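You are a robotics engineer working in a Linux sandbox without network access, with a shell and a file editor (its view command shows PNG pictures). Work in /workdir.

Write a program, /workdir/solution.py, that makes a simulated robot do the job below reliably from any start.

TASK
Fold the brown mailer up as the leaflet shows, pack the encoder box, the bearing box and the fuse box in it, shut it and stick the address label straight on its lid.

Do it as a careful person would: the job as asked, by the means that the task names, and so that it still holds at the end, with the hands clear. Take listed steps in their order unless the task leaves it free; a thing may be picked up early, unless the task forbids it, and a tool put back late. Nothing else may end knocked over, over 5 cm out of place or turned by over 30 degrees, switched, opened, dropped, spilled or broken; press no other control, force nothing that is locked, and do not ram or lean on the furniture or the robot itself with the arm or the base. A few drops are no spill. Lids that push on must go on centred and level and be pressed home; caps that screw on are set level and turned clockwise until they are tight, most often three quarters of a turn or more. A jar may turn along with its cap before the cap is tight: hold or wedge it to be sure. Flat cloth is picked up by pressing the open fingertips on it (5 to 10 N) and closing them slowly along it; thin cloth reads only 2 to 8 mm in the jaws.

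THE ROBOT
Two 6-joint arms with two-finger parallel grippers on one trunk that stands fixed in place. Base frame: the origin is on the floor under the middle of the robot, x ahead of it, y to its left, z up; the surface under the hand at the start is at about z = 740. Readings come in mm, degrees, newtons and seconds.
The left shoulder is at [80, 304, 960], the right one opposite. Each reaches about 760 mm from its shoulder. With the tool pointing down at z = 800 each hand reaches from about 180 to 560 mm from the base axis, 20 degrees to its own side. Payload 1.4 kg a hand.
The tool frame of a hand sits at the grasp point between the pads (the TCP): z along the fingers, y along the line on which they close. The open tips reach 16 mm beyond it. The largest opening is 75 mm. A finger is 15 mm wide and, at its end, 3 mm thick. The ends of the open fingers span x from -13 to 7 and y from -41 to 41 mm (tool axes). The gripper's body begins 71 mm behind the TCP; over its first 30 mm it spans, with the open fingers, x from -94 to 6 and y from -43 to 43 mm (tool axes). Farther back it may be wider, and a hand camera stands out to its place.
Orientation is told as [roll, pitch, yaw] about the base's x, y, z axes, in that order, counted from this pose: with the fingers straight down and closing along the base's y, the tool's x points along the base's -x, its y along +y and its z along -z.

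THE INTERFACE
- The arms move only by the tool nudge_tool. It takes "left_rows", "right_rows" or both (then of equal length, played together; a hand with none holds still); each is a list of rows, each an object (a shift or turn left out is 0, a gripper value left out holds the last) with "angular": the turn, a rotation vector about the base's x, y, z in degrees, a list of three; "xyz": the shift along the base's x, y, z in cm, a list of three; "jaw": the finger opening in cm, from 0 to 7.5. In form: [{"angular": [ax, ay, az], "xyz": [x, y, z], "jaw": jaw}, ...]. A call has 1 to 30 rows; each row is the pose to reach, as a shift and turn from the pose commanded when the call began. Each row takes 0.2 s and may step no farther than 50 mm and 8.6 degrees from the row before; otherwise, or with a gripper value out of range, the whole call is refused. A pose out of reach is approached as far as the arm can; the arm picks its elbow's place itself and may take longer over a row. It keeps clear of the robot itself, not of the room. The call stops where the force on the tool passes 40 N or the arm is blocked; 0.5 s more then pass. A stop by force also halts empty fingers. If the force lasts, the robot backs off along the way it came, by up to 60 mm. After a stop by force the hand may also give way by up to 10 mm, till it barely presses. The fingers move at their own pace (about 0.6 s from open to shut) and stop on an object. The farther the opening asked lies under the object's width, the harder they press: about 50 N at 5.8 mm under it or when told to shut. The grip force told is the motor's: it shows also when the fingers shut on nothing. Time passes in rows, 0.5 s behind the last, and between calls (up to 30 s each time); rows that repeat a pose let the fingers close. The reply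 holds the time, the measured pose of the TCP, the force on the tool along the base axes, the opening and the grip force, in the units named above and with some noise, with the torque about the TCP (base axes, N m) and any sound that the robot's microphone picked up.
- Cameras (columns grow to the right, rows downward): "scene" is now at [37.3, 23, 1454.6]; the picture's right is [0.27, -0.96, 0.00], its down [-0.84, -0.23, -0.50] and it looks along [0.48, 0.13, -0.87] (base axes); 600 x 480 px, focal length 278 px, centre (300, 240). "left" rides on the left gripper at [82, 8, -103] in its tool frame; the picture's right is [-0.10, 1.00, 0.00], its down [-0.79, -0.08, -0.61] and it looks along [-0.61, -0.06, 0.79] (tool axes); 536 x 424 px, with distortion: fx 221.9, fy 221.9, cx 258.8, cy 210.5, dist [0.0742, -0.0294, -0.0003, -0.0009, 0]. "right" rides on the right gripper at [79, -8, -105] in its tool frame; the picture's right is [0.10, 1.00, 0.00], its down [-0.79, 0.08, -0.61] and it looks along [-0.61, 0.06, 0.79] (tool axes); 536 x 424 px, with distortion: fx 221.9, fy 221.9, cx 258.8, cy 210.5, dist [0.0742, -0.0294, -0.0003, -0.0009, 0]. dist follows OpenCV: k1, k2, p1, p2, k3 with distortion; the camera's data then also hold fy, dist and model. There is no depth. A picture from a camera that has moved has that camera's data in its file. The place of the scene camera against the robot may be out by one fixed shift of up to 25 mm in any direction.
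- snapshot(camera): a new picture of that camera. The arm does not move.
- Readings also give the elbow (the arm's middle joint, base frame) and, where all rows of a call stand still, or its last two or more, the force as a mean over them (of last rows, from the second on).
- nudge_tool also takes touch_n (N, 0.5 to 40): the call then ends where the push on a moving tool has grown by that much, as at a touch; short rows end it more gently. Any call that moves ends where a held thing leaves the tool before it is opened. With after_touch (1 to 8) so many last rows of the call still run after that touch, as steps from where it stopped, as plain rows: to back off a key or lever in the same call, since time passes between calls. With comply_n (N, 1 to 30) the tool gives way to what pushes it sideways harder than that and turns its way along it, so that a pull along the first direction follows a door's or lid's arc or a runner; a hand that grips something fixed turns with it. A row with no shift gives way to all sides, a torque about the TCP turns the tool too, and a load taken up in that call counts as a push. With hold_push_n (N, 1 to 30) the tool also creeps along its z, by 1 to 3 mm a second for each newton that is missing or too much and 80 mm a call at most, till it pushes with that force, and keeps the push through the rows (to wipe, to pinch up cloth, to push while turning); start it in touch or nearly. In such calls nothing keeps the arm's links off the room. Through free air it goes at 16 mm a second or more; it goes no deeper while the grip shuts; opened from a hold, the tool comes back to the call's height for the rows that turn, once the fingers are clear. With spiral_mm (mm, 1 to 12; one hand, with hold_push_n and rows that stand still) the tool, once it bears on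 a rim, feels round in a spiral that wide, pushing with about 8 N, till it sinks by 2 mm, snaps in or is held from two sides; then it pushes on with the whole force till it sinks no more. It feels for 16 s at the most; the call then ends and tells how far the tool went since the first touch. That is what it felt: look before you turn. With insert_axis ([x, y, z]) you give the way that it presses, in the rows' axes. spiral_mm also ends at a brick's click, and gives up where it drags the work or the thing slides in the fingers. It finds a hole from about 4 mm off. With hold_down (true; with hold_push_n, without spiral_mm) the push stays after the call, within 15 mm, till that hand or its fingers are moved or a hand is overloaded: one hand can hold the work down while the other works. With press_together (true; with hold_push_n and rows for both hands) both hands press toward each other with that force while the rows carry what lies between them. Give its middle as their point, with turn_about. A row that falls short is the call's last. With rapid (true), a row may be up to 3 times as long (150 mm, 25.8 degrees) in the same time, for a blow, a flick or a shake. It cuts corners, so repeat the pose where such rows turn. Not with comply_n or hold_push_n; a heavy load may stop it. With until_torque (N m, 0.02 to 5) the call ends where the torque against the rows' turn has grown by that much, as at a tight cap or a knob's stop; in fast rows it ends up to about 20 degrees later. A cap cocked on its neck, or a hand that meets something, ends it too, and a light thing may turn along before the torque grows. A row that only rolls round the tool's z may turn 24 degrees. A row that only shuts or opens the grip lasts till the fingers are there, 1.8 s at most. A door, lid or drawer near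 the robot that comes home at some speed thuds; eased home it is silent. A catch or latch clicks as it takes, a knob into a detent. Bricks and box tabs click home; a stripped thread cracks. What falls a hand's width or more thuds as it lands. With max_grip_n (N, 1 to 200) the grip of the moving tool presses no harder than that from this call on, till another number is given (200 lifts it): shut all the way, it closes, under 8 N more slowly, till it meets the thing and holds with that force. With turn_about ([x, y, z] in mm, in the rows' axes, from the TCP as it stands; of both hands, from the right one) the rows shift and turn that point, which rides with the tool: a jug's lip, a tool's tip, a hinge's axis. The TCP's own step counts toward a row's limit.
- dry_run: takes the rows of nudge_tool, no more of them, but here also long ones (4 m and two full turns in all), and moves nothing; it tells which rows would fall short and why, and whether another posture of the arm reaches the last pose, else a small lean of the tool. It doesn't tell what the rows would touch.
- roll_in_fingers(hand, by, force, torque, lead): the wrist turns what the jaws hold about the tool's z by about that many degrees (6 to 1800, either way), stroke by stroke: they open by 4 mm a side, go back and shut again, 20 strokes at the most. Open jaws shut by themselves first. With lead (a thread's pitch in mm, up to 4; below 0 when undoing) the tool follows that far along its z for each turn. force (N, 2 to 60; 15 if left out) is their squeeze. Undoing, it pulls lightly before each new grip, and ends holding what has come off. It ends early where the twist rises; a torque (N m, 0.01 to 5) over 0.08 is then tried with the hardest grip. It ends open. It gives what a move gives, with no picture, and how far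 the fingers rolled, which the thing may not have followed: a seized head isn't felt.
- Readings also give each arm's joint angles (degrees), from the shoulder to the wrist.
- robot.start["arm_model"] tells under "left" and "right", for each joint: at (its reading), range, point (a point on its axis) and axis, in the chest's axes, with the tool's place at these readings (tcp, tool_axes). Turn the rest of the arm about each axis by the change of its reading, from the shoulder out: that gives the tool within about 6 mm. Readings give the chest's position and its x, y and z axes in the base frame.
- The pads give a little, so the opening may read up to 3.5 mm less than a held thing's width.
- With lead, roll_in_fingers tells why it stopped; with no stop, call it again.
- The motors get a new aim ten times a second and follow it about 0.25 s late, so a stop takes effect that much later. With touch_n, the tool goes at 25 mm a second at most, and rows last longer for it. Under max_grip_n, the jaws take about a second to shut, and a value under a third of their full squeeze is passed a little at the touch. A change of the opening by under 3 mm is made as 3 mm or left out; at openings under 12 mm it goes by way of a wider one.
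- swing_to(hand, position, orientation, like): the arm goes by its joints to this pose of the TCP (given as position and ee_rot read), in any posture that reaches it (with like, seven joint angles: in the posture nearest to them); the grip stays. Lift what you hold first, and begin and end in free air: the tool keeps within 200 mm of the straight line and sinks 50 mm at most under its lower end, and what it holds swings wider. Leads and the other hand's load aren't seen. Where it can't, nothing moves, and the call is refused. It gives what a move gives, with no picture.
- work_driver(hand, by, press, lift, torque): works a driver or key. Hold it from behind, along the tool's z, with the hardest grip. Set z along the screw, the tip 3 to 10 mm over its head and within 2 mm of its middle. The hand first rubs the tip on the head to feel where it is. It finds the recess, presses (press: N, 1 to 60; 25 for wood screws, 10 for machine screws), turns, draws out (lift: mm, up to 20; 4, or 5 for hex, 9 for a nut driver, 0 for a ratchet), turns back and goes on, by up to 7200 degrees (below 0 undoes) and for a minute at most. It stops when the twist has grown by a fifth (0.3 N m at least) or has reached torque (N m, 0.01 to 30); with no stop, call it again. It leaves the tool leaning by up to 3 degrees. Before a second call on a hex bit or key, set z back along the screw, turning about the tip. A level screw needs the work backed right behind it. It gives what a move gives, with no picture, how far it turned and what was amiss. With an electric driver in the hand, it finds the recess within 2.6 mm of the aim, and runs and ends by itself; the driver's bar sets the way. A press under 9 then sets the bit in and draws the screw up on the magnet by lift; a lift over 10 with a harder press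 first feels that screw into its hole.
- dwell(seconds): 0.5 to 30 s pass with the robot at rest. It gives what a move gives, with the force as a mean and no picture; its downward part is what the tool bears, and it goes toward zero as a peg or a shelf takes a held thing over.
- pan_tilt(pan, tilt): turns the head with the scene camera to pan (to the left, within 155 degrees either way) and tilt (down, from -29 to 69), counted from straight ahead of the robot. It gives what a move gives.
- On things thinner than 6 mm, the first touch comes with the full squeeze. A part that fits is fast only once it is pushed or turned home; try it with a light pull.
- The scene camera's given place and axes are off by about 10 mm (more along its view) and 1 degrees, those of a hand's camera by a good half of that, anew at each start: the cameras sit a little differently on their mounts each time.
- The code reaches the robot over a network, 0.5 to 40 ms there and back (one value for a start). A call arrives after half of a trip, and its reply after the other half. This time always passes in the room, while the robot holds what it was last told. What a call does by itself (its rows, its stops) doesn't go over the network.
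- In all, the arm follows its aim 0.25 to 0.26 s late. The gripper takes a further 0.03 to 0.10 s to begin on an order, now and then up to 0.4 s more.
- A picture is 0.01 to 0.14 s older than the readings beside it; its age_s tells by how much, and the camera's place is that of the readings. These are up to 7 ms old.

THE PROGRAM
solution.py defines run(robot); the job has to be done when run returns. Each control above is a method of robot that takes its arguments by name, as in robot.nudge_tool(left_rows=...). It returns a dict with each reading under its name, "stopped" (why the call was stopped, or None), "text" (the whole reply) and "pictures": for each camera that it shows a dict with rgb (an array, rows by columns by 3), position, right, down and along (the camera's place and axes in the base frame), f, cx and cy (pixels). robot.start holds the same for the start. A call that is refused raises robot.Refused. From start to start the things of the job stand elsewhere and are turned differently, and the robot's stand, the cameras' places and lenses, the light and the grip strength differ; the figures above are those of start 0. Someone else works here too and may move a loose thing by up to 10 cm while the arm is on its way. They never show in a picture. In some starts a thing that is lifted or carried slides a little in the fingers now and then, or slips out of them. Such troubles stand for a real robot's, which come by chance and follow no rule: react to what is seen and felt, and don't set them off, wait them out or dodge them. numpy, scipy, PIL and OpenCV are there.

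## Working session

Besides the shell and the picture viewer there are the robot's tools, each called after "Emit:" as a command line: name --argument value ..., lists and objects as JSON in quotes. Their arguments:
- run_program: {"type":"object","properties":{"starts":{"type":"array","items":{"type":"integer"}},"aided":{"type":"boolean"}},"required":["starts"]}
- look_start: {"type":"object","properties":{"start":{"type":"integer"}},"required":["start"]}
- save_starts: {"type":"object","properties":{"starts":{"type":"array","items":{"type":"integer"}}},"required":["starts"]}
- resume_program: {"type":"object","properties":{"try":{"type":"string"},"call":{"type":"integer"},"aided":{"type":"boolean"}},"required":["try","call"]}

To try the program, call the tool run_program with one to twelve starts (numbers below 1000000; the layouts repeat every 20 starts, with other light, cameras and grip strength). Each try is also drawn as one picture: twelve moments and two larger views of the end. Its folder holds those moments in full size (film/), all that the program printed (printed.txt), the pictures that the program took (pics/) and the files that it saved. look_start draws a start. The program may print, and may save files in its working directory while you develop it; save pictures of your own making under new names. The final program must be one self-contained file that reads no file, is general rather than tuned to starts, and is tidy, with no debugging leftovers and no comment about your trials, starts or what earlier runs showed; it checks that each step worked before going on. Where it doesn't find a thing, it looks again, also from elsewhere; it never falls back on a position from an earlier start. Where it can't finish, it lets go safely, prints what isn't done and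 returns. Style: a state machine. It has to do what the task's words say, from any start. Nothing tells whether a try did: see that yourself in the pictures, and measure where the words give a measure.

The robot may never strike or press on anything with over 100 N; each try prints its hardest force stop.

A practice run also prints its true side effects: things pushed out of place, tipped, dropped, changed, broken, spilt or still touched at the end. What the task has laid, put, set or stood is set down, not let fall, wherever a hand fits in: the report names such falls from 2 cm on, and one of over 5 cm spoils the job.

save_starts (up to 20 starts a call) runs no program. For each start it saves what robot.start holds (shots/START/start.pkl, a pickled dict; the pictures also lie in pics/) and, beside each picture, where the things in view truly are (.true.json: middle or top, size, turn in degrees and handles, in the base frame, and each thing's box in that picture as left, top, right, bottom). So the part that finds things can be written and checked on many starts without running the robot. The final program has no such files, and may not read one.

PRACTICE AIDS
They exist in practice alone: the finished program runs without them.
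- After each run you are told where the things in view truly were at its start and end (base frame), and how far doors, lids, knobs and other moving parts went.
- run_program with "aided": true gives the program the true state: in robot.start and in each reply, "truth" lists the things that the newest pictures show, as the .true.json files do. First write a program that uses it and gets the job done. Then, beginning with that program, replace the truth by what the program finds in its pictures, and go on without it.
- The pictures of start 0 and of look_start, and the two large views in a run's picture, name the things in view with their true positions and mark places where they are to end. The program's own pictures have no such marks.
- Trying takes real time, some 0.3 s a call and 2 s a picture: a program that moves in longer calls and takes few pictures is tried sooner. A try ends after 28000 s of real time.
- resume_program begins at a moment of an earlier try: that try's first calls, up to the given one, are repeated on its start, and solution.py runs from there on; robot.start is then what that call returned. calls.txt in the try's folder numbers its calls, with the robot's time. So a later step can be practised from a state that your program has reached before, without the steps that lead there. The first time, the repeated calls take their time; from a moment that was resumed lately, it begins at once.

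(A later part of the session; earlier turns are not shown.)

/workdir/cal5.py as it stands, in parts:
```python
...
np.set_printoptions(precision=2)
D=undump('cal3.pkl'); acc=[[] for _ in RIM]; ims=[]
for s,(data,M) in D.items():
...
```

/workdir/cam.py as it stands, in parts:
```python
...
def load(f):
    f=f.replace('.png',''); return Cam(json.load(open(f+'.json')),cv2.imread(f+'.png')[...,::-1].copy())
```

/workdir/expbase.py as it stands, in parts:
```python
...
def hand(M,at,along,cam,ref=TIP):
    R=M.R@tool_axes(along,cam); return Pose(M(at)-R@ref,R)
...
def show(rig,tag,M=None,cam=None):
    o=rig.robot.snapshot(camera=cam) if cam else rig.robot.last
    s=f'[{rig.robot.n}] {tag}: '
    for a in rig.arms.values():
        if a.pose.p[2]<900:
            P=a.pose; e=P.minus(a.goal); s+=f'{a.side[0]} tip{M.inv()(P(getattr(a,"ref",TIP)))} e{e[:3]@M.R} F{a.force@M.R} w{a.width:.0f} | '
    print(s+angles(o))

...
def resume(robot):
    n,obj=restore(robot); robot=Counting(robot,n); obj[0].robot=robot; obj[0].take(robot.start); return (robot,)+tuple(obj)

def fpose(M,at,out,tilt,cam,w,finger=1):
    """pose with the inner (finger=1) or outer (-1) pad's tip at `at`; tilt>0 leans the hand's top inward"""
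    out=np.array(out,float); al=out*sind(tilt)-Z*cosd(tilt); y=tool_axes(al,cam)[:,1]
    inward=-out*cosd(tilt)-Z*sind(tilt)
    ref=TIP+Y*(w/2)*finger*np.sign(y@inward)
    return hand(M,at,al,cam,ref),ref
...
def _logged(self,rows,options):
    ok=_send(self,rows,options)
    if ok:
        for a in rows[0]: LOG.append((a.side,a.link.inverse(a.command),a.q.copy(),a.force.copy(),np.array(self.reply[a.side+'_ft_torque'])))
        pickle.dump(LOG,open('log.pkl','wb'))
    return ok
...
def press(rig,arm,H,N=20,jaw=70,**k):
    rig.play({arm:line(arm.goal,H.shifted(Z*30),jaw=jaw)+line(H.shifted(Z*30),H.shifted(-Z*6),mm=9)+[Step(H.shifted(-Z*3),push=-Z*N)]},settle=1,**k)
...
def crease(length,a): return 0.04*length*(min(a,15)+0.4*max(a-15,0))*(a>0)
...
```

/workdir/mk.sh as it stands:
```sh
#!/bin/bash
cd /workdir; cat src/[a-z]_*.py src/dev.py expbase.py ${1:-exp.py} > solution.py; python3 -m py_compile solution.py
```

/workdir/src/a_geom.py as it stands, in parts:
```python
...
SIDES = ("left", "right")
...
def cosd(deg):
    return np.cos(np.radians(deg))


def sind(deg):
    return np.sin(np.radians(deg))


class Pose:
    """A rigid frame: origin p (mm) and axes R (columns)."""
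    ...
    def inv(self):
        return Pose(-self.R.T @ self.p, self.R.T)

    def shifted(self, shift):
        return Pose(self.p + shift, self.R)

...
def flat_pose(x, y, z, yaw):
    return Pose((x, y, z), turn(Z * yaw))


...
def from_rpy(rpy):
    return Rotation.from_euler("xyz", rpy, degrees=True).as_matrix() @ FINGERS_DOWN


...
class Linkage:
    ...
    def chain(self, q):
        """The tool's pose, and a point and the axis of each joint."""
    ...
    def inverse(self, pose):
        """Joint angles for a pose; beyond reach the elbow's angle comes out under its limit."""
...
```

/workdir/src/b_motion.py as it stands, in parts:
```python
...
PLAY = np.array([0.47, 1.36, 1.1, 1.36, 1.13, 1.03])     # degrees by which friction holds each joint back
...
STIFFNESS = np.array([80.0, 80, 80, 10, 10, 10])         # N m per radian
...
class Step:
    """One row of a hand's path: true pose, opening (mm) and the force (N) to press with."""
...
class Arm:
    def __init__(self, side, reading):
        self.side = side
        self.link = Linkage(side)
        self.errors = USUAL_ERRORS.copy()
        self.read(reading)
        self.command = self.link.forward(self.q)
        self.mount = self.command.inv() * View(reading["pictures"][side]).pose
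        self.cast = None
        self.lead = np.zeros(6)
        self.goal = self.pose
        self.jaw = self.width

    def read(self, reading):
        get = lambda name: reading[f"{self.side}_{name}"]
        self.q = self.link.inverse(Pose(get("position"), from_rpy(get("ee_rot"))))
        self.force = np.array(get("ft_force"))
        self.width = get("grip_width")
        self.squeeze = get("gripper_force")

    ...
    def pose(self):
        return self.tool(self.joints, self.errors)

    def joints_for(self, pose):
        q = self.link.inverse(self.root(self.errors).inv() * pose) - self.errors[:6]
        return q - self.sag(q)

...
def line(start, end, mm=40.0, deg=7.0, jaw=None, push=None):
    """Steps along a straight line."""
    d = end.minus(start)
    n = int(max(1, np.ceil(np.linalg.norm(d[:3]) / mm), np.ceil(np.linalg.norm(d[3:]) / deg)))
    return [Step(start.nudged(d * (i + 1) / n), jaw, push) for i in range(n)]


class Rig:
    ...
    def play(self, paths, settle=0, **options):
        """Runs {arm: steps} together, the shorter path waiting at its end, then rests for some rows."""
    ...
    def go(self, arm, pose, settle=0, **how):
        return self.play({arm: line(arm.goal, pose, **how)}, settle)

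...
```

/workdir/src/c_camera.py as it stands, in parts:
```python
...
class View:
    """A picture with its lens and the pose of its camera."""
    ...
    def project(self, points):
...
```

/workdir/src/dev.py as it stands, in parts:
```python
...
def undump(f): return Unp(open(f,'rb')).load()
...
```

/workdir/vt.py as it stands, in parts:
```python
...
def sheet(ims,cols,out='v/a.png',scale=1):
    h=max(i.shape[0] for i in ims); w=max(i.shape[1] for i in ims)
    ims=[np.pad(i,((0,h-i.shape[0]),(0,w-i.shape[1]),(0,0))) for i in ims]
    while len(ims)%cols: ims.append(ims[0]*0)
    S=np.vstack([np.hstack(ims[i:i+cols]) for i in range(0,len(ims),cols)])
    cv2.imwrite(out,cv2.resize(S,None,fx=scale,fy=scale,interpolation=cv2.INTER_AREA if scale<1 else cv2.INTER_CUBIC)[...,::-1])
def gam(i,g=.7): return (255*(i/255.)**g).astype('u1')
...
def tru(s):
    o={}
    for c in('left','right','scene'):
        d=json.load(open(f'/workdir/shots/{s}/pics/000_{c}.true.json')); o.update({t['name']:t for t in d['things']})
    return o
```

```bash
cd /workdir && head -24 runs/025_start4/printed.txt; cat runs/025_start4/calls.txt | sed -n 25,36p | cut -c1-200
```

```text
[256, 219, 226, 193, 226, 257, 120, 233, 191, 238, 178, 236, 229, 113]
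cal [377.6  38.6 -93.7] 0.6493649052241204
[  0.7  -0.    0.1  -3.7   1.2  -0.8 -17.7   0.9   0.6  -0.2  -0.9  -0.    5.6   6.   -3.8   0.2   0.1  -0.4]
[-0.1  0.2  0.   5.1 -0.5 -0.8 18.6 -0.8 -5.2 -0.2 -1.  -0.   3.7 -1.9  0.6  0.2  0.1 -0.3]
== checkpoint cal: call 31 t=47.7
[32] above: l tip[ 2.1 -0.1  9.2] e[ 2.1 -0.2 -0.8] F[-0.5  0.8  2.1] w0 | M[381, 39, 741] -94 t0 
[33] N3: l tip[ 2.4  0.1 -0.3] e[ 2.4  0.  -0.3] F[ 3.  -0.1  6.4] w0 | M[381, 39, 741] -94 t0 
[34] N10: l tip[ 2.2  0.2 -0.1] e[ 2.2  0.1 -0.1] F[3.  2.4 8.8] w0 | M[381, 39, 741] -94 t0 
[35] N20: l tip[2.2 0.5 1.1] e[2.3 0.5 1.1] F[ 0.9  0.5 16.6] w0 | M[381, 39, 741] -94 t0 
[37] above: l tip[-203.1   -1.3    6.2] e[-3.  -1.2 -3.7] F[ 0.5 -0.9  1.8] w0 | M[381, 39, 742] -94 t0 
[38] N3: l tip[-202.5    1.8    1.3] e[-2.5  1.7  1.3] F[ 0.4 -4.7  4.7] w0 | M[381, 39, 742] -94 t0 
[39] N10: l tip[-202.7    1.7    1.2] e[-2.7  1.6  1.3] F[-0.4 -3.2 11. ] w0 | M[381, 39, 742] -94 t0 
[40] N20: l tip[-202.5    1.5    2.6] e[-2.5  1.4  2.6] F[-0.8 -0.2 21.7] w0 | M[381, 39, 742] -94 t0 
[42] above: l tip[-29.  -83.5   6.1] e[ 0.9 -3.3 -3.8] F[0.5 0.3 3.1] w0 | M[381, 39, 741] -94 t0 
[43] N3: l tip[-30.1 -83.8   0.6] e[-0.1 -3.7  0.6] F[-0.4 -2.8  7.5] w0 | M[381, 39, 741] -94 t0 
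[44] N10: l tip[-30.2 -84.    0.5] e[-0.1 -3.8  0.6] F[ 0.3 -2.4 12.6] w0 | M[381, 39, 741] -94 t0 
[45] N20: l tip[-30.8 -82.8   1.3] e[-0.7 -2.6  1.4] F[-0.8 -2.3 22. ] w0 | M[381, 39, 741] -94 t0 
[48] above: r tip[-0.5 -3.   9.7] e[-0.4 -2.9 -0.3] F[-0.7  0.1  1.4] w0 | M[380, 39, 742] -94 t0 
[49] N3: r tip[ 2.6 -4.3 -1.3] e[ 2.4 -4.1 -1.3] F[ 3.4 -2.4  4.1] w0 | M[380, 39, 741] -94 t0 
[50] N10: r tip[ 2.5 -4.4 -1.5] e[ 2.4 -4.2 -1.5] F[ 6.1 -3.8  9.5] w0 | M[380, 39, 741] -94 t0 
[51] N20: r tip[-0.2 -5.6 -2.3] e[-0.2 -5.3 -2.3] F[ 3.  -2.3 18.7] w0 | M[380, 39, 741] -94 t0 
[53] above: r tip[197.9  -1.5  54.7] e[-1.1 -1.5 43.4] F[ 10.  -15.2  31.7] w0 | M[380, 39, 741] -94 t0 
call cut short: stopped in row 3 (right hand): the force on the tool passed its limit at 41 N (the readings are from after the stop); the commanded pose is now the measured one []
[54] N3: r tip[197.5  -1.2  58.1] e[0. 0. 0.] F[ 1.5 -1.7  4.8] w0 | M[380, 39, 741] -94 t0 
25 39.6 s nudge_tool
26 39.6 s snapshot
27 42.5 s nudge_tool
28 42.5 s snapshot
29 45.0 s nudge_tool
30 45.0 s snapshot
31 47.7 s nudge_tool
32 52.4 s nudge_tool
33 53.5 s nudge_tool
34 54.7 s nudge_tool
35 55.8 s nudge_tool
36 57.4 s nudge_tool
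```

```bash
cd /workdir && cat > t1.py <<'E'
from vt import *
np.set_printoptions(precision=2)
D=undump('cal3.pkl')
for s,(data,M) in D.items():
    for side in SIDES:
        dd=[d for d in data if d['side']==side]; q=np.array([d['q'] for d in dd]); L=np.array([d['cmd']-d['q'] for d in dd])[1:]; dq=np.diff(q,axis=0)
        out=[]
        for j in range(6):
            up=L[dq[:,j]>4,j]; dn=L[dq[:,j]<-4,j]
            out.append(f"{(np.median(up)-np.median(dn))/2:.2f}/{(np.median(up)+np.median(dn))/2:+.2f}~{np.median(np.abs(np.r_[up-np.median(up),dn-np.median(dn)])):.2f}")
        print(s,side,*out)
ims=[]
for s in range(20):
    t=tru(s); st=pickle.load(open(f'shots/{s}/start.pkl','rb')); v=View(st['pictures']['scene'])
    k=.3; gx,gy=np.meshgrid(np.arange(900,50,-1/k),np.arange(650,-650,-1/k),indexing='ij')
    im=gam(cv2.remap(v.rgb,*v.project(np.stack([gx,gy,0*gx+740],-1)).astype('f4').transpose(2,0,1),cv2.INTER_LINEAR)).copy()
    P=lambda p:np.round(np.stack([(650-p[...,1])*k,(900-p[...,0])*k],-1)).astype('i4')
    for n,c in(('label feeder',(0,0,255)),('address label',(255,0,255)),('encoder box',(0,255,0)),('bearing box',(0,255,0)),('fuse box',(0,255,0))):
        if n in t:
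            o=t[n]; w=np.array(o['size'][:2])/2; cv2.polylines(im,[P(flat_pose(*o['centre'][:2],0,o['yaw'])([[w[0],w[1],0],[-w[0],w[1],0],[-w[0],-w[1],0],[w[0],-w[1],0]]))],True,c,1)
    cv2.line(im,P(np.array([390,240])),P(np.array([390,-240])),(255,255,0)); cv2.putText(im,str(s),(3,15),0,.5,(255,255,0),2); ims.append(im)
sheet(ims,4)
E
python3 t1.py
```

```text
4 left 0.39/+0.00~0.10 0.14/+1.01~0.25 0.53/+0.19~0.36 0.42/-0.68~0.53 1.16/+0.03~0.06 0.72/+0.06~0.13
4 right 0.37/-0.03~0.11 0.83/+0.39~0.53 0.48/+0.28~0.42 -0.00/-1.38~0.22 0.94/-0.01~0.12 0.78/-0.00~0.09
8 left 0.17/-0.02~0.13 0.69/+0.40~1.10 0.64/-0.02~0.26 0.05/-1.07~0.27 0.89/+0.02~0.06 0.82/+0.07~0.09
8 right 0.26/+0.05~0.13 0.79/+0.61~0.46 0.21/+0.24~0.46 0.05/-1.33~0.21 0.93/+0.02~0.14 0.85/-0.01~0.08
```

View /workdir/v/a.png

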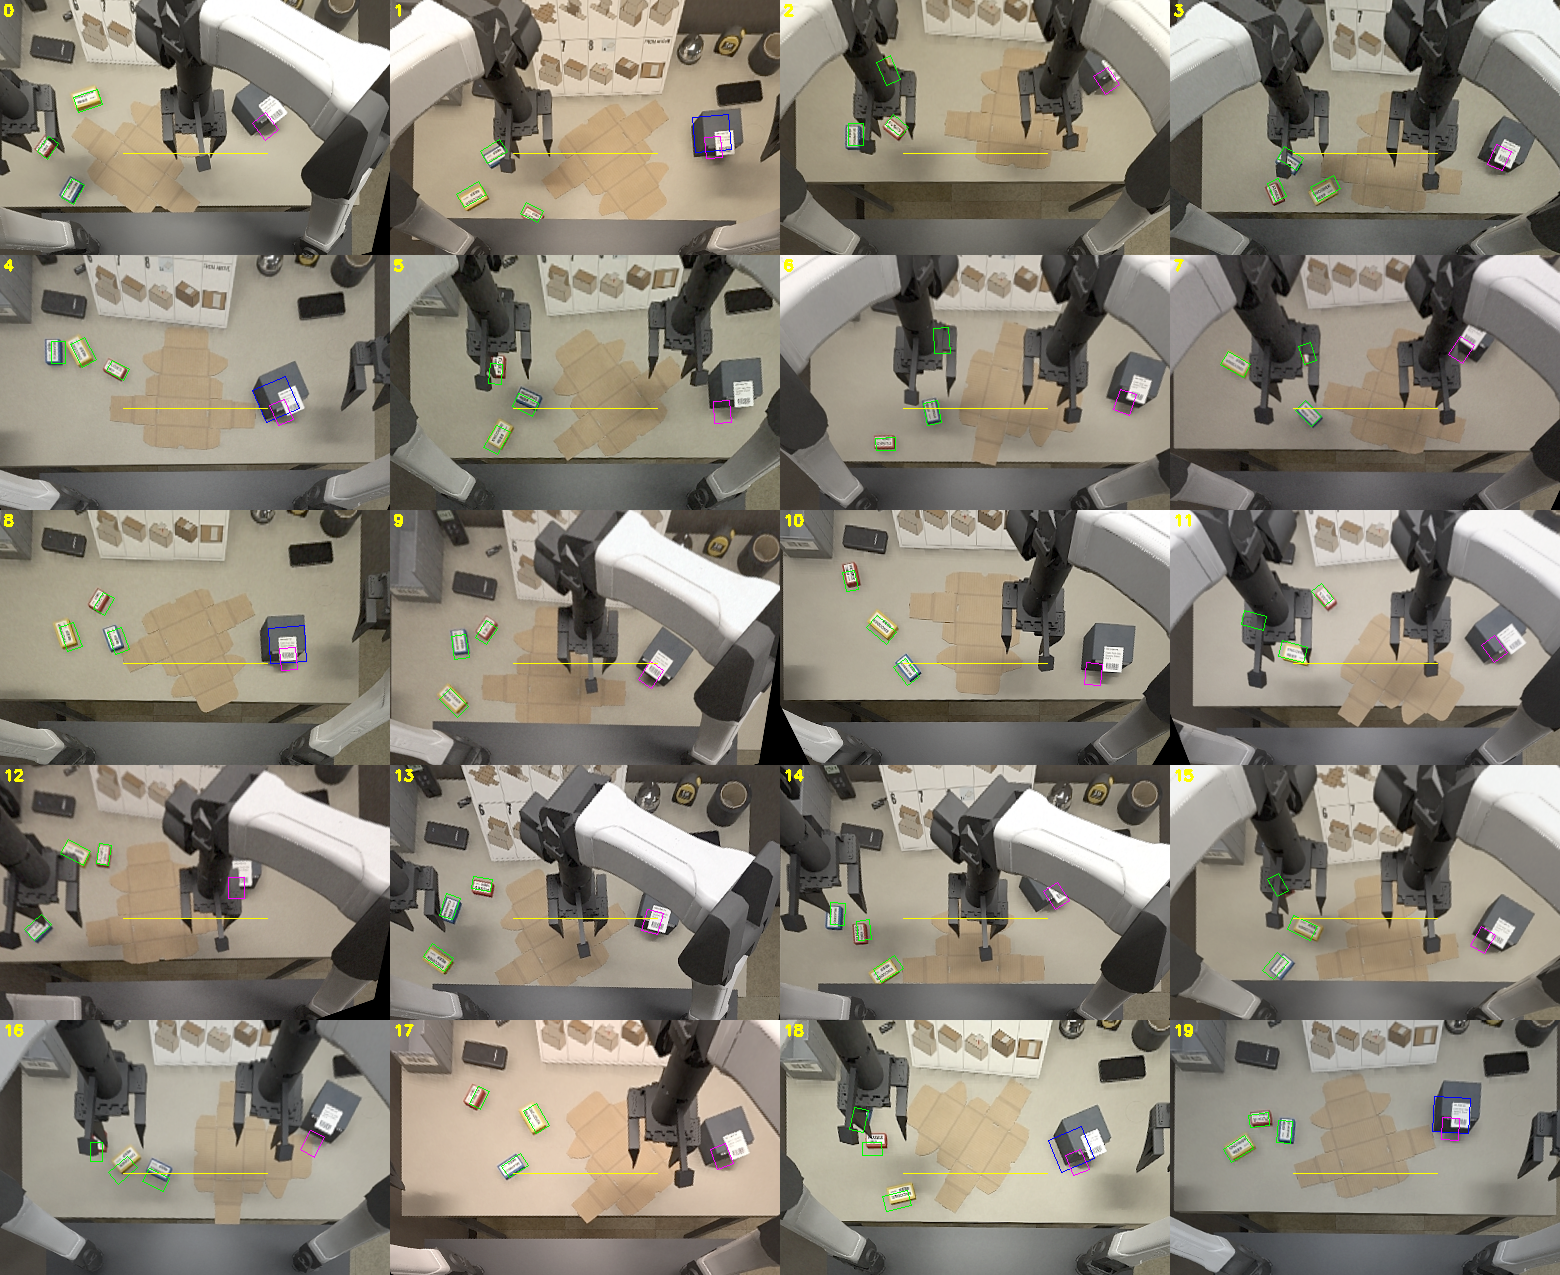

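```bash
cd /workdir && python3 - <<'E'
s=open('expbase.py').read()
s=s.replace("LOG.append((a.side,a.link.inverse(a.command),a.q.copy(),a.force.copy(),np.array(self.reply[a.side+'_ft_torque'])))","LOG.append((a.side,a.link.inverse(a.command),a.q.copy(),a.force.copy(),np.array(self.reply[a.side+'_ft_torque']),a.lead.copy(),a.goal.p.copy()))")
s+='''
PARK=lambda a:Pose([330,-a.link.sign*330,930],from_rpy([0,-10,0]))
def edge_lift(rig,arm,M,hinge,out,L,length,cam,top,tilt=15,F=7,jaw=0,finger=1,tag='lift',step=6,z0=-2.5):
    """hinge: point on the crease; the tip's corner takes the edge at L from it"""
    out=np.array(out,float); hinge=np.array(hinge,float)
    def P(r,a,z=0,t=tilt):
        p,arm.ref=fpose(M,hinge+r*(out*cosd(a)+Z*sind(a))+Z*z,out,-t,cam,jaw if finger<0 else jaw+6,finger); return p
    W=lambda inw,up:M.R@(-out*inw+Z*up)
    rig.play({arm:line(arm.goal,P(L+6,0,50),jaw=jaw)+line(P(L+6,0,50),P(L+6,0,10),mm=20)},settle=1); show(rig,'above',M)
    rig.play({arm:line(arm.goal,P(L+6,0,z0),mm=5)+[Step(P(L+6,0,z0),push=W(0,-5))]},settle=1); show(rig,'down',M)
    rig.play({arm:[Step(P(L+3,0,z0),push=W(F*.5,-5)),Step(P(L,0,z0),push=W(F,-4)),Step(P(L,0,z0),push=W(F,-2.5)),Step(P(L,0,z0),push=W(F,-1.5))]},settle=1); show(rig,'edge',M)
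    def arc(a):
        f=np.interp(a,[0,25,55],[F,F*.8,0]); n=crease(length,a)/L; r=np.interp(a,[45,80],[L,L-14])
        return Step(P(r,a,z0*cosd(a)),push=W(f*cosd(a)+n*sind(a),-f*sind(a)+n*cosd(a)))
    A=np.arange(step/2,top+.1,step)
    for i in range(0,len(A),3):
        rig.play({arm:[arc(a) for a in A[i:i+3]]},settle=1); show(rig,f'{tag}{A[i:i+3][-1]}',M)
'''
open('expbase.py','w').write(s)
E
cat > exp.py <<'E'
def run(robot):
    robot,rig,M=resume(robot); L,R=rig.left,rig.right
    press(rig,R,hand(M,[50,10,0],[-.45,0,-1],X)); show(rig,'hold',M)
    edge_lift(rig,L,M,[-85,80,0],-X,41.7,67,-Y,64,step=9,F=6)
    rig.go(L,L.goal.shifted(M.R@[-30,0,60]),settle=1); show(rig,'free',M)
    edge_lift(rig,L,M,[-168,-22,0],-X,71.4,88,-Y,64)
    rig.go(L,L.goal.shifted(M.R@[-50,0,60]),settle=1); show(rig,'free',M)
    rig.go(L,L.goal.shifted(M.R@[100,-100,0]))
    edge_lift(rig,L,M,[-50,-46.5,0],-Y,72.5,176,-X,64)
    rig.go(L,L.goal.shifted(M.R@[0,-40,60]),settle=1); show(rig,'free',M,'left')
E
./mk.sh
```

```text
(no output)
```

Emit:
resume_program --try "025_start4" --call 31 --aided true

```text
start 4: the program ran to its end; ended at 89 s after 26 calls; force stops 1, the hardest at 40 N; side effects: parcel is still touched; picture: runs/026_start4/film.png
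truly, at the start (base frame, mm): brown mailer middle [381.0, 39.0, 741.0], turned -94.0 degrees; encoder box middle [578.0, 373.0, 748.0], turned 28.0 degrees; brown mailer inside top [385.0, 39.0, 743.0], turned -94.0 degrees; bearing box middle [576.0, 457.0, 748.0], turned 180.0 degrees; fuse box middle [517.0, 258.0, 748.0], turned -120.0 degrees; address label middle [377.0, -287.0, 815.0], turned -67.0 degrees; label feeder middle [420.0, -268.0, 777.0], turned -67.0 degrees; brown mailer right inner wall middle [368.0, -165.0, 741.0], turned to -0.0 degrees (shut 90.0, open 0.0); brown mailer right wall top middle [371.0, -126.0, 741.0], turned to -0.0 degrees (shut 90.0, open 0.0); brown mailer right outer wall middle [373.0, -86.0, 741.0], turned to -0.0 degrees (shut 90.0, open 0.0); brown mailer right front ear middle [293.0, -61.0, 741.0], turned to -0.0 degrees (shut 90.0, open 0.0); brown mailer right back ear middle [456.0, -71.0, 741.0], turned to 0.0 degrees (shut 90.0, open 0.0); brown mailer left inner wall middle [394.0, 242.0, 741.0], turned to -0.0 degrees (shut 90.0, open 0.0); brown mailer right lid wing middle [537.0, -74.0, 741.0], turned to 0.0 degrees (shut 90.0, open 0.0)
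truly, at the end (base frame, mm): brown mailer middle [386.0, 33.0, 741.0], turned -98.0 degrees; encoder box middle [578.0, 373.0, 748.0], turned 28.0 degrees; brown mailer inside top [390.0, 32.0, 743.0], turned -98.0 degrees; bearing box middle [576.0, 457.0, 748.0], turned 180.0 degrees; fuse box middle [517.0, 258.0, 748.0], turned -120.0 degrees; address label middle [377.0, -287.0, 815.0], turned -67.0 degrees; brown mailer right outer wall middle [370.0, -91.0, 742.0], turned to 0.0 degrees (shut 90.0, open 0.0); brown mailer right back ear middle [453.0, -82.0, 742.0], turned to 0.1 degrees (shut 90.0, open 0.0); brown mailer back wall middle [469.0, 22.0, 741.0], turned to -0.0 degrees (shut 90.0, open 0.0); brown mailer right front ear middle [292.0, -61.0, 742.0], turned to 0.1 degrees (shut 90.0, open 0.0); brown mailer front wall middle [304.0, 44.0, 742.0], turned to 0.2 degrees (shut 90.0, open 0.0); brown mailer right wall top middle [365.0, -130.0, 742.0], turned to 0.0 degrees (shut 90.0, open 0.0); brown mailer right inner wall middle [360.0, -169.0, 742.0], turned to -0.0 degrees (shut 90.0, open 0.0); brown mailer right lid wing middle [534.0, -91.0, 742.0], turned to 0.1 degrees (shut 90.0, open 0.0); brown mailer lid middle [549.0, 11.0, 742.0], turned to 0.0 degrees (shut 90.0, open 0.0); brown mailer left front ear middle [319.0, 148.0, 742.0], turned to 0.1 degrees (shut 90.0, open 0.0)
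truly, parts that move: brown mailer right inner wall turns from 90 (shut) to 0 (open) degrees: -0 at the start, -0 to -0 on the way, -0 at the end; brown mailer right wall top turns from 90 (shut) to 0 (open) degrees: -0 at the start, -0 to -0 on the way, 0 at the end; brown mailer right outer wall turns from 90 (shut) to 0 (open) degrees: -0 at the start, -0 to 0.1 on the way, 0 at the end; brown mailer right front ear turns from 90 (shut) to 0 (open) degrees: -0 at the start, -0 to 0.1 on the way, 0.1 at the end; brown mailer right back ear turns from 90 (shut) to 0 (open) degrees: 0 at the start, 0 to 0.1 on the way, 0.1 at the end; brown mailer left inner wall turns from 90 (shut) to 0 (open) degrees: -0 at the start, -0.5 to 4 on the way, -0.5 at the end; brown mailer right lid wing turns from 90 (shut) to 0 (open) degrees: 0 at the start, 0 to 0.1 on the way, 0.1 at the end; brown mailer left wall top turns from 90 (shut) to 0 (open) degrees: -0 at the start, -0.6 to 4.2 on the way, -0.6 at the end
tip[-215.1  -23.7   35.4] e[12.4 -1.3 -1.6] F[-0.8  0.3 -2.5] w0 | r tip[52.2  4.4 -0.7] e[ 2.  -5.3  2.4] F[-0.4  1.4 17.2] w70 | M[380, 36, 741] -94 t0 
[45] lift51.0: l tip[-202.2  -26.9   51. ] e[ 8.8 -4.5 -1.3] F[-1.7  2.3 -1.5] w0 | r tip[52.4  4.5 -0.7] e[ 2.2 -5.3  2.4] F[-1.5  0.9 17.4] w70 | M[380, 36, 741] -94 t0 
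[46] lift63.0: l tip[-188.2  -24.    56.2] e[ 8.5 -1.8 -0.1] F[-0.2  4.3 -1.2] w0 | r tip[52.4  4.5 -0.7] e[ 2.2 -5.3  2.4] F[-2.   1.4 17.6] w70 | M[380, 36, 741] -94 t0 
[47] free: l tip[-249.3  -19.   117.3] e[-2.2  2.9  1.2] F[ 0.1 -0.1 -3.2] w0 | r tip[52.2  4.4 -0.7] e[ 2.  -5.4  2.3] F[-1.4  1.2 17.7] w70 | M[380, 36, 741] -93 t0 
[49] above: l tip[ -50.6 -127.5    6.7] e[-0.6 -2.3 -3.2] F[-0.   0.1  2.9] w0 | r tip[52.3  4.4 -0.7] e[ 2.1 -5.4  2.3] F[-2.4  1.3 18. ] w70 | M[380, 36, 741] -93 t0 
[50] down: l tip[ -49.4 -125.9   -1.6] e[ 0.6 -0.8  1. ] F[ 0.  -0.5 10. ] w0 | r tip[52.3  4.4 -0.7] e[ 2.1 -5.4  2.3] F[-2.1  2.1 16.6] w70 | M[380, 36, 741] -93 t0 
call cut short: stopped in row 4 (left hand): the force on the tool passed its limit at 40 N (the readings are from after the stop); the commanded pose is now the measured one []
[51] edge: l tip[ -48.5 -112.6    0. ] e[0. 0. 0.] F[-0.3  0.2  0.8] w3 | r tip[50.  11.2  5.4] e[-0.1  1.1  8.5] F[ 0.1 -0.4  1.1] w70 | M[386, 33, 741] -97 t0 
[52] lift15.0: l tip[-29.1 -87.3  26.6] e[19.8 27.9  9.5] F[ 0.5 -1.  -3.6] w0 | r tip[49.8 11.3  5.5] e[-0.3  1.1  8.5] F[ 1.1 -0.   2. ] w70 | M[386, 33, 741] -97 t0 
[53] lift33.0: l tip[-39.  -84.4  45.8] e[10.5 21.7  7.8] F[-0.3 -1.4 -2.9] w0 | r tip[49.8 11.3  5.5] e[-0.3  1.1  8.5] F[-0.5 -0.4  1.7] w70 | M[386, 33, 741] -98 t0 
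call cut short: None ['left hand out of reach, approached as far as the arm can: row 1 (row 1: the arm would meet the other arm; short by 5.0 mm and 1.0 degrees)']
[54] lift51.0: l tip[-38.7 -83.6  48.6] e[0. 0. 0.] F[-0.1 -1.1 -2.3] w0 | r tip[49.8 11.3  5.5] e[-0.3  1.1  8.5] F[0.7 0.3 1.2] w70 | M[386, 33, 741] -98 t0 
call cut short: None ['left hand out of reach, approached as far as the arm can: row 1 (row 1: the arm would meet the other arm; short by 24.0 mm and 3.0 degrees)']
[55] lift63.0: l tip[-39.6 -84.3  48.5] e[0. 0. 0.] F[-0.1 -1.2 -2.6] w0 | r tip[49.8 11.3  5.5] e[-0.3  1.1  8.5] F[0.1 0.7 2.2] w70 | M[386, 33, 741] -98 t0 
[57] free: l tip[ -26.6 -118.9  123.6] e[12.3  5.3 15. ] F[-0.9  0.2 -2.6] w0 | r tip[49.6 11.1  5.5] e[-0.4  0.9  8.5] F[ 0.5 -0.2  1.4] w70 | M[386, 33, 741] -98 t0
```

```bash
cd /workdir && head -18 runs/026_start4/printed.txt | sed 's/| r tip[^|]*//' 
```

```text
restored /workdir/runs/025_start4/ck_31_cal.pkl 0.2
[32] hold: r tip[50.1  4.7 -0.6] e[ 0.1 -5.   2.4] F[-3.2  1.7 14.1] w70 | M[381, 39, 741] -94 t0 
[33] above: l tip[-133.    81.6    9. ] e[-0.1  1.6 -0.9] F[-0.6  1.   1.2] w0 | M[381, 39, 741] -94 t0 
[34] down: l tip[-133.    81.8   -1.6] e[-0.2  1.8  0.9] F[-0.1  3.3  8.3] w0 | M[381, 39, 741] -93 t0 
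[35] edge: l tip[-124.3   81.8   -2.6] e[ 2.4  1.8 -0.2] F[-4.8  0.4  1. ] w0 | M[381, 37, 741] -94 t0 
[36] lift22.5: l tip[-98.5  75.1   9.6] e[24.5 -4.6 -4.4] F[ 0.2 -0.6 -3.1] w0 | M[381, 37, 741] -94 t0 Lbe=1
[37] lift49.5: l tip[-99.   75.3  25. ] e[11.3 -4.4 -4. ] F[-0.3 -0.  -3.6] w0 | M[381, 37, 741] -94 t0 Lbe=1
[38] lift58.5: l tip[-93.8  75.8  27.5] e[ 9.7 -3.9 -2.4] F[-0.5  0.5 -1.4] w0 | M[381, 37, 741] -94 t0 Lbe=1
[39] free: l tip[-136.3   82.2   91.4] e[-2.4  2.2  1.8] F[-0.4 -0.7 -2.2] w0 | M[381, 37, 741] -94 t0 Lbe=1
[40] above: l tip[-247.4  -22.9    7.7] e[-2.  -0.9 -2.3] F[ 0.  -0.1  1.7] w0 | M[381, 37, 741] -94 t0 
[41] down: l tip[-244.7  -21.6   -1.9] e[0.7 0.4 0.6] F[-0.5 -0.8  6.8] w0 | M[381, 37, 741] -94 t0 
[42] edge: l tip[-235.8  -20.4   -3. ] e[ 3.6  1.6 -0.5] F[-6.8  1.7  1.5] w0 | M[381, 36, 741] -94 t0 
[43] lift15.0: l tip[-234.   -22.9   13. ] e[ 2.9 -0.7 -3.2] F[-4.4 -0.7 -2.2] w0 | M[380, 36, 741] -94 t0 Lo=2 Lt=4 Li=4
[44] lift33.0: l tip[-215.1  -23.7   35.4] e[12.4 -1.3 -1.6] F[-0.8  0.3 -2.5] w0 | M[380, 36, 741] -94 t0 
[45] lift51.0: l tip[-202.2  -26.9   51. ] e[ 8.8 -4.5 -1.3] F[-1.7  2.3 -1.5] w0 | M[380, 36, 741] -94 t0 
[46] lift63.0: l tip[-188.2  -24.    56.2] e[ 8.5 -1.8 -0.1] F[-0.2  4.3 -1.2] w0 | M[380, 36, 741] -94 t0 
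[47] free: l tip[-249.3  -19.   117.3] e[-2.2  2.9  1.2] F[ 0.1 -0.1 -3.2] w0 | M[380, 36, 741] -93 t0 
[49] above: l tip[ -50.6 -127.5    6.7] e[-0.6 -2.3 -3.2] F[-0.   0.1  2.9] w0 | M[380, 36, 741] -93 t0 
```

```bash
cd /workdir && cat > t1.py <<'E'
from vt import *
np.set_printoptions(precision=2)
n,t,l,r,(rig,M)=undump('runs/025_start4/ck_31_cal.pkl'); a=rig.left
for at,out,cam in (([-50,-125,0],-Y,-X),([-245,-22,0],-X,-Y)):
  for tilt in (-15,0,15,30):
    P,ref=fpose(M,at,out,-tilt,cam,6); q=a.joints_for(P); pose,pts,ax=a.link.chain(q)
    J=np.cross(ax,(pose(ref)-pts)/1000).T; C=J@np.diag(1/STIFFNESS)@J.T*1000; C=M.R.T@C@M.R
    print(out,tilt,q.round(),'K',np.linalg.inv(C).ravel(), 'fric',np.abs(np.linalg.pinv(J.T)*np.radians(PLAY)*STIFFNESS).sum(1))
for e in pickle.load(open('runs/026_start4/log.pkl','rb'))[16:21]: print(e[0],e[1]-e[2],e[3],e[4],e[5])
E
python3 t1.py; grep -n "" runs/026_start4/calls.txt | sed -n 48,53p
```

```text
[-0. -1. -0.] -15 [ 44.  40. 107.  49.  79. -49.] K [ 0.18 -0.05  0.05 -0.05  0.16  0.07  0.05  0.07  0.59] fric [3.35 3.32 6.74]
[-0. -1. -0.] 0 [ 49.  31. 121.  32.  88. -43.] K [ 0.17 -0.07  0.05 -0.07  0.17 -0.07  0.05 -0.07  0.8 ] fric [4.27 3.62 8.1 ]
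[-0. -1. -0.] 15 [ 56.  27. 132.  16. 100. -37.] K [ 0.16 -0.09  0.07 -0.09  0.29 -0.31  0.07 -0.31  1.04] fric [5.63 3.87 9.85]
[-0. -1. -0.] 30 [ 64.  27. 141.   0. 114. -32.] K [ 0.15 -0.12  0.09 -0.12  0.61 -0.64  0.09 -0.64  1.21] fric [ 7.09  3.88 11.19]
[-1. -0. -0.] -15 [  9.  41. 105.  40. 104.   7.] K [ 0.23 -0.01  0.09 -0.01  0.11  0.01  0.09  0.01  0.58] fric [3.69 2.29 6.94]
[-1. -0. -0.] 0 [  2.  39. 106.  38.  89.  -0.] K [ 0.21  0.   -0.01  0.    0.11  0.01 -0.01  0.01  0.6 ] fric [3.48 2.07 6.84]
[-1. -0. -0.] 15 [ -5.  41. 104.  41.  74.  -8.] K [ 0.24  0.02 -0.11  0.02  0.12  0.   -0.11  0.    0.56] fric [3.55 2.38 6.91]
[-1. -0. -0.] 30 [-12.  47.  99.  46.  60. -16.] K [ 0.3   0.03 -0.17  0.03  0.14 -0.   -0.17 -0.    0.47] fric [3.65 2.58 6.76]
left [ 0.41 -0.91  0.5  -1.45  0.5   2.13] [3.6 0.4 1.1] [-0.04  0.05 -0.02] [ 0.47 -1.36  1.1  -1.36  0.19  1.03]
left [ 0.17  0.91  0.7  -1.23  0.92 -0.56] [0.1 0.  2.9] [0.   0.12 0.07] [ 0.23  1.36  1.1  -1.36  0.55 -0.5 ]
left [-0.02  1.9   1.38 -2.2  -0.97  0.09] [-0.5  0.  10. ] [-0.08  0.08 -0.02] [ 0.06  0.95  0.77 -0.95  0.39 -0.12]
left [-0.56 -1.66 -1.16  0.94  2.11 -1.09] [-1.  -0.4 -3.6] [-0.12  0.06  0.03] [-0.47 -1.36 -1.1   1.36 -0.55 -1.03]
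left [-0.4  -1.28 -1.52  1.1   0.48 -1.14] [-1.4  0.4 -2.9] [-0.03 -0.03  0.05] [-0.47 -1.36 -1.1   1.36 -0.55 -1.03]
48:48 76.2 s nudge_tool
49:49 80.4 s nudge_tool
50:50 81.9 s nudge_tool
51:51 83.2 s nudge_tool
52:52 84.5 s nudge_tool
53:53 85.9 s nudge_tool
```

```bash
cd /workdir && cat > exp.py <<'E'
def run(robot):
    robot,rig,M=resume(robot); L,R=rig.left,rig.right
    press(rig,R,hand(M,[70,10,0],[-.45,0,-1],X)); show(rig,'hold',M)
    edge_lift(rig,L,M,[-85,80,0],-X,41.7,67,-Y,64,step=6,F=6,tilt=5,jaw=60,finger=-1)
    rig.go(L,L.goal.shifted(M.R@[-30,0,60]),settle=1); show(rig,'free',M)
    edge_lift(rig,L,M,[-168,-22,0],-X,71.4,88,-Y,64,step=4,tilt=5,jaw=60,finger=-1)
    rig.go(L,L.goal.shifted(M.R@[-50,0,60]),settle=1); show(rig,'free',M)
    rig.go(L,L.goal.shifted(M.R@[100,-100,0]))
    def P(r,z):
        p,L.ref=fpose(M,[-50,-r,z],-Y,-15,-X,6); return p
    rig.play({L:line(L.goal,P(140,50),jaw=0)+line(P(140,50),P(140,-2.5),mm=10)+[Step(P(140,-2.5),push=-Z*5)]},settle=1); show(rig,'down',M)
    for r,f,n in ((140,2,5),(137,3.5,5),(134,5,4),(134,7,4),(134,7,2.5),(134,7,1.5)):
        ok=rig.play({L:[Step(P(r,-2.5),push=M.R@[0,f,-n])]},settle=1); show(rig,f'{r} {f} {n} {L.link.inverse(L.command)-L.q}',M)
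        if not ok: break
E
./mk.sh
```

```text
(no output)
```

Emit:
resume_program --try "025_start4" --call 31 --aided true

```text
start 4: the program ran to its end; ended at 91 s after 27 calls; force stops 0; side effects: parcel is still touched; picture: runs/027_start4/film.png
truly, at the start (base frame, mm): brown mailer middle [381.0, 39.0, 741.0], turned -94.0 degrees; encoder box middle [578.0, 373.0, 748.0], turned 28.0 degrees; brown mailer inside top [385.0, 39.0, 743.0], turned -94.0 degrees; bearing box middle [576.0, 457.0, 748.0], turned 180.0 degrees; fuse box middle [517.0, 258.0, 748.0], turned -120.0 degrees; address label middle [377.0, -287.0, 815.0], turned -67.0 degrees; label feeder middle [420.0, -268.0, 777.0], turned -67.0 degrees; brown mailer right inner wall middle [368.0, -165.0, 741.0], turned to -0.0 degrees (shut 90.0, open 0.0); brown mailer right wall top middle [371.0, -126.0, 741.0], turned to -0.0 degrees (shut 90.0, open 0.0); brown mailer right outer wall middle [373.0, -86.0, 741.0], turned to -0.0 degrees (shut 90.0, open 0.0); brown mailer right front ear middle [293.0, -61.0, 741.0], turned to -0.0 degrees (shut 90.0, open 0.0); brown mailer right back ear middle [456.0, -71.0, 741.0], turned to 0.0 degrees (shut 90.0, open 0.0); brown mailer left inner wall middle [394.0, 242.0, 741.0], turned to -0.0 degrees (shut 90.0, open 0.0); brown mailer right lid wing middle [537.0, -74.0, 741.0], turned to 0.0 degrees (shut 90.0, open 0.0)
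truly, at the end (base frame, mm): brown mailer middle [380.0, 36.0, 741.0], turned -93.0 degrees; encoder box middle [578.0, 373.0, 748.0], turned 28.0 degrees; brown mailer inside top [384.0, 36.0, 743.0], turned -93.0 degrees; bearing box middle [576.0, 457.0, 748.0], turned 180.0 degrees; fuse box middle [517.0, 258.0, 748.0], turned -120.0 degrees; address label middle [377.0, -287.0, 815.0], turned -67.0 degrees; brown mailer right outer wall middle [373.0, -89.0, 742.0], turned to 0.0 degrees (shut 90.0, open 0.0); brown mailer front wall middle [298.0, 41.0, 742.0], turned to 0.0 degrees (shut 90.0, open 0.0); brown mailer left front ear middle [305.0, 146.0, 742.0], turned to -0.0 degrees (shut 90.0, open 0.0); brown mailer right back ear middle [455.0, -74.0, 742.0], turned to 0.1 degrees (shut 90.0, open 0.0); brown mailer right wall top middle [370.0, -129.0, 742.0], turned to -0.0 degrees (shut 90.0, open 0.0); brown mailer right front ear middle [293.0, -64.0, 742.0], turned to 0.1 degrees (shut 90.0, open 0.0); brown mailer back wall middle [463.0, 31.0, 742.0], turned to 0.0 degrees (shut 90.0, open 0.0); brown mailer right inner wall middle [368.0, -167.0, 742.0], turned to -0.0 degrees (shut 90.0, open 0.0); brown mailer left outer wall middle [388.0, 161.0, 742.0], turned to 0.0 degrees (shut 90.0, open 0.0); brown mailer right lid wing middle [537.0, -77.0, 742.0], turned to 0.0 degrees (shut 90.0, open 0.0)
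truly, parts that move: brown mailer right inner wall turns from 90 (shut) to 0 (open) degrees: -0 at the start, -0 to -0 on the way, -0 at the end; brown mailer right wall top turns from 90 (shut) to 0 (open) degrees: -0 at the start, -0 to -0 on the way, -0 at the end; brown mailer right outer wall turns from 90 (shut) to 0 (open) degrees: -0 at the start, -0 to 0.1 on the way, 0 at the end; brown mailer right front ear turns from 90 (shut) to 0 (open) degrees: -0 at the start, -0 to 0.1 on the way, 0.1 at the end; brown mailer right back ear turns from 90 (shut) to 0 (open) degrees: 0 at the start, 0 to 0.1 on the way, 0.1 at the end; brown mailer left inner wall turns from 90 (shut) to 0 (open) degrees: -0 at the start, -0 to 16.9 on the way, 2.3 at the end; brown mailer right lid wing turns from 90 (shut) to 0 (open) degrees: 0 at the start, 0 to 0 on the way, 0 at the end; brown mailer left wall top turns from 90 (shut) to 0 (open) degrees: -0 at the start, -0 to 39.7 on the way, 14 at the end
ft22.0: l tip[-232.5  -24.2   21.7] e[ 1.6 -1.7 -2.5] F[-6.2 -1.7 -2.9] w60 | r tip[72.2  4.2 -1. ] e[ 2.  -5.6  2.1] F[-2.   1.4 17.4] w70 | M[380, 36, 741] -93 t0 Lo=1 Lt=9 Li=9
[46] lift34.0: l tip[-227.7  -24.2   36. ] e[-0.5 -1.7 -2. ] F[-3.4  0.2 -1.7] w60 | r tip[72.2  4.  -1. ] e[ 2.  -5.8  2.1] F[-1.6  1.8 17.7] w70 | M[380, 36, 741] -93 t0 Lo=3 Lt=13 Li=13
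[47] lift46.0: l tip[-221.4  -23.8   50.2] e[-3.9 -1.4  0.6] F[-4.4 -1.2 -2.5] w60 | r tip[72.2  4.  -1. ] e[ 2.  -5.8  2.1] F[-1.3  2.7 16.8] w70 | M[380, 36, 741] -93 t0 Lo=7 Lt=16 Li=15
[48] lift58.0: l tip[-209.   -23.5   55.7] e[-5.6 -1.1  0.5] F[-4.2 -0.3  0.2] w60 | r tip[72.2  4.  -1. ] e[ 2.  -5.8  2.1] F[-1.8  1.7 16.3] w70 | M[380, 36, 741] -93 t0 Lt=35 Li=16
[49] lift62.0: l tip[-203.5  -23.5   60.4] e[-4.9 -1.2  4.1] F[-2.8  4.8  0.7] w60 | r tip[72.3  4.1 -1. ] e[ 2.1 -5.7  2.1] F[-1.5  2.2 16.5] w70 | M[380, 36, 741] -93 t0 Lt=40 Li=17
[50] free: l tip[-250.8  -19.2  117.3] e[-2.5  2.9  1.6] F[ 0.2 -0.5 -2.6] w60 | r tip[72.2  4.  -1. ] e[ 2.  -5.8  2.1] F[-1.7  2.  17.4] w70 | M[380, 36, 741] -93 t0 Lt=14 Li=2
[52] down: l tip[ -52.6 -143.    -1.5] e[-2.4 -2.8  1. ] F[ 0.3 -1.  10.4] w0 | r tip[72.3  4.1 -1. ] e[ 2.1 -5.7  2.1] F[-1.8  2.  15.9] w70 | M[380, 36, 741] -93 t0 
[53] 140 2 5 [-0.2  1.6  0.3 -4.5  1.4 -0.7]: l tip[ -52.3 -143.9   -2.1] e[-2.1 -3.7  0.5] F[-2.6 -5.1  9. ] w0 | r tip[72.3  4.1 -1. ] e[ 2.1 -5.7  2.1] F[-2.5  2.1 16.3] w70 | M[380, 36, 741] -93 t0 
[54] 137 3.5 5 [-1.5  2.1 -1.5 -6.4  2.3 -2.1]: l tip[ -52.2 -144.8   -2.3] e[-2.  -7.4  0.3] F[ -3.4 -10.7  10.1] w0 | r tip[72.3  4.2 -1. ] e[ 2.1 -5.6  2.1] F[-2.4  2.7 14.7] w70 | M[380, 36, 741] -93 t0 
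[55] 134 5 4 [-0.5  1.2 -1.  -3.5  2.1 -1.5]: l tip[ -44.3 -120.1   -1. ] e[ 5.5 13.3  1.1] F[-2.1 -3.9  2.7] w0 | r tip[72.4  4.2 -0.9] e[ 2.2 -5.6  2.2] F[-2.1  3.1 15.6] w70 | M[380, 36, 741] -93 t0 
[56] 134 7 4 [ 0.2 -1.5  0.5 -1.8  1.1  0.3]: l tip[ -41.2 -117.8    0.7] e[ 8.4 15.4  2.8] F[ 1.9  2.  -3.5] w0 | r tip[72.4  4.2 -0.9] e[ 2.2 -5.6  2.2] F[-1.5  1.5 16.3] w70 | M[380, 36, 741] -93 t0 
[57] 134 7 2.5 [ 0.2 -1.2  0.3 -1.3  1.   0.2]: l tip[ -41.1 -115.4    1.9] e[ 8.6 17.6  3.9] F[ 2.3  1.6 -2. ] w0 | r tip[72.4  4.2 -0.9] e[ 2.2 -5.6  2.2] F[-1.7  1.7 17.5] w70 | M[380, 36, 741] -93 t0 
[58] 134 7 1.5 [ 0.3 -1.1  0.2 -1.1  0.9  0.2]: l tip[ -42.1 -114.2    2.6] e[ 7.6 18.7  4.5] F[ 0.8  1.9 -2.4] w0 | r tip[72.4  4.2 -0.9] e[ 2.2 -5.6  2.2] F[-1.9  1.  17.3] w70 | M[380, 36, 741] -93 t0
```

```bash
cd /workdir && head -22 runs/027_start4/printed.txt | sed 's/| r tip[^|]*//' 
```

```text
restored /workdir/runs/025_start4/ck_31_cal.pkl 0.2
[32] hold: r tip[69.8  4.1 -0.9] e[-0.2 -5.7  2.2] F[-3.   2.5 14.7] w70 | M[381, 39, 741] -94 t0 
[33] above: l tip[-130.8   80.8    9.6] e[ 1.9  0.6 -0.5] F[-0.2  1.3  1.2] w60 | M[381, 39, 741] -93 t0 
[34] down: l tip[-132.9   81.9   -3. ] e[-0.2  1.8 -0.6] F[0.1 0.1 7.1] w60 | M[381, 39, 741] -93 t0 
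[35] edge: l tip[-125.2   80.9   -4. ] e[ 1.4  0.8 -1.4] F[-6.5 -5.4 -0.1] w60 | M[381, 37, 741] -94 t0 
[36] lift15.0: l tip[-124.8   80.8    1.4] e[ 0.4  0.8 -6.9] F[-3.9  0.  -2.3] w60 | M[381, 37, 741] -94 t0 Lbe=9
[37] lift33.0: l tip[-123.4   80.1    7.7] e[ -3.2   0.4 -13.2] F[-4.8 -0.2 -2.8] w60 | M[381, 37, 742] -94 t0 Lbe=17
[38] lift51.0: l tip[-109.1   77.7   21.6] e[ 0.7 -2.  -7.5] F[-2.2 -5.9 -1.6] w60 | M[381, 37, 741] -94 t0 Lbe=11
[39] lift63.0: l tip[-90.5  78.2  28.7] e[10.  -1.6 -0.5] F[-1.6 -6.4  0.7] w60 | M[381, 37, 741] -94 t0 Lbe=11
[40] free: l tip[-134.3   82.5   90.4] e[-3.8  2.6  1. ] F[ 0.2 -1.3 -2.7] w60 | M[381, 37, 741] -94 t0 Lbe=11
[41] above: l tip[-246.6  -23.3    7. ] e[-1.2 -1.  -3.1] F[1.  0.1 1.5] w60 | M[381, 37, 741] -94 t0 
[42] down: l tip[-246.5  -21.3   -2.6] e[-1.1  0.7 -0.2] F[-0.1 -0.8  8. ] w60 | M[381, 37, 741] -94 t0 
[43] edge: l tip[-237.   -21.6   -3.9] e[ 2.4  0.4 -1.4] F[-5.4  1.1 -1.8] w60 | M[381, 37, 741] -94 t0 
[44] lift10.0: l tip[-235.8  -24.3    6.9] e[ 2.4 -2.1 -2.8] F[-3.2 -1.  -2.7] w60 | M[380, 36, 741] -93 t0 Lo=2 Lt=2 Li=2
[45] lift22.0: l tip[-232.5  -24.2   21.7] e[ 1.6 -1.7 -2.5] F[-6.2 -1.7 -2.9] w60 | M[380, 36, 741] -93 t0 Lo=1 Lt=9 Li=9
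[46] lift34.0: l tip[-227.7  -24.2   36. ] e[-0.5 -1.7 -2. ] F[-3.4  0.2 -1.7] w60 | M[380, 36, 741] -93 t0 Lo=3 Lt=13 Li=13
[47] lift46.0: l tip[-221.4  -23.8   50.2] e[-3.9 -1.4  0.6] F[-4.4 -1.2 -2.5] w60 | M[380, 36, 741] -93 t0 Lo=7 Lt=16 Li=15
[48] lift58.0: l tip[-209.   -23.5   55.7] e[-5.6 -1.1  0.5] F[-4.2 -0.3  0.2] w60 | M[380, 36, 741] -93 t0 Lt=35 Li=16
[49] lift62.0: l tip[-203.5  -23.5   60.4] e[-4.9 -1.2  4.1] F[-2.8  4.8  0.7] w60 | M[380, 36, 741] -93 t0 Lt=40 Li=17
[50] free: l tip[-250.8  -19.2  117.3] e[-2.5  2.9  1.6] F[ 0.2 -0.5 -2.6] w60 | M[380, 36, 741] -93 t0 Lt=14 Li=2
[52] down: l tip[ -52.6 -143.    -1.5] e[-2.4 -2.8  1. ] F[ 0.3 -1.  10.4] w0 | M[380, 36, 741] -93 t0 
[53] 140 2 5 [-0.2  1.6  0.3 -4.5  1.4 -0.7]: l tip[ -52.3 -143.9   -2.1] e[-2.1 -3.7  0.5] F[-2.6 -5.1  9. ] w0 | M[380, 36, 741] -93 t0 
```

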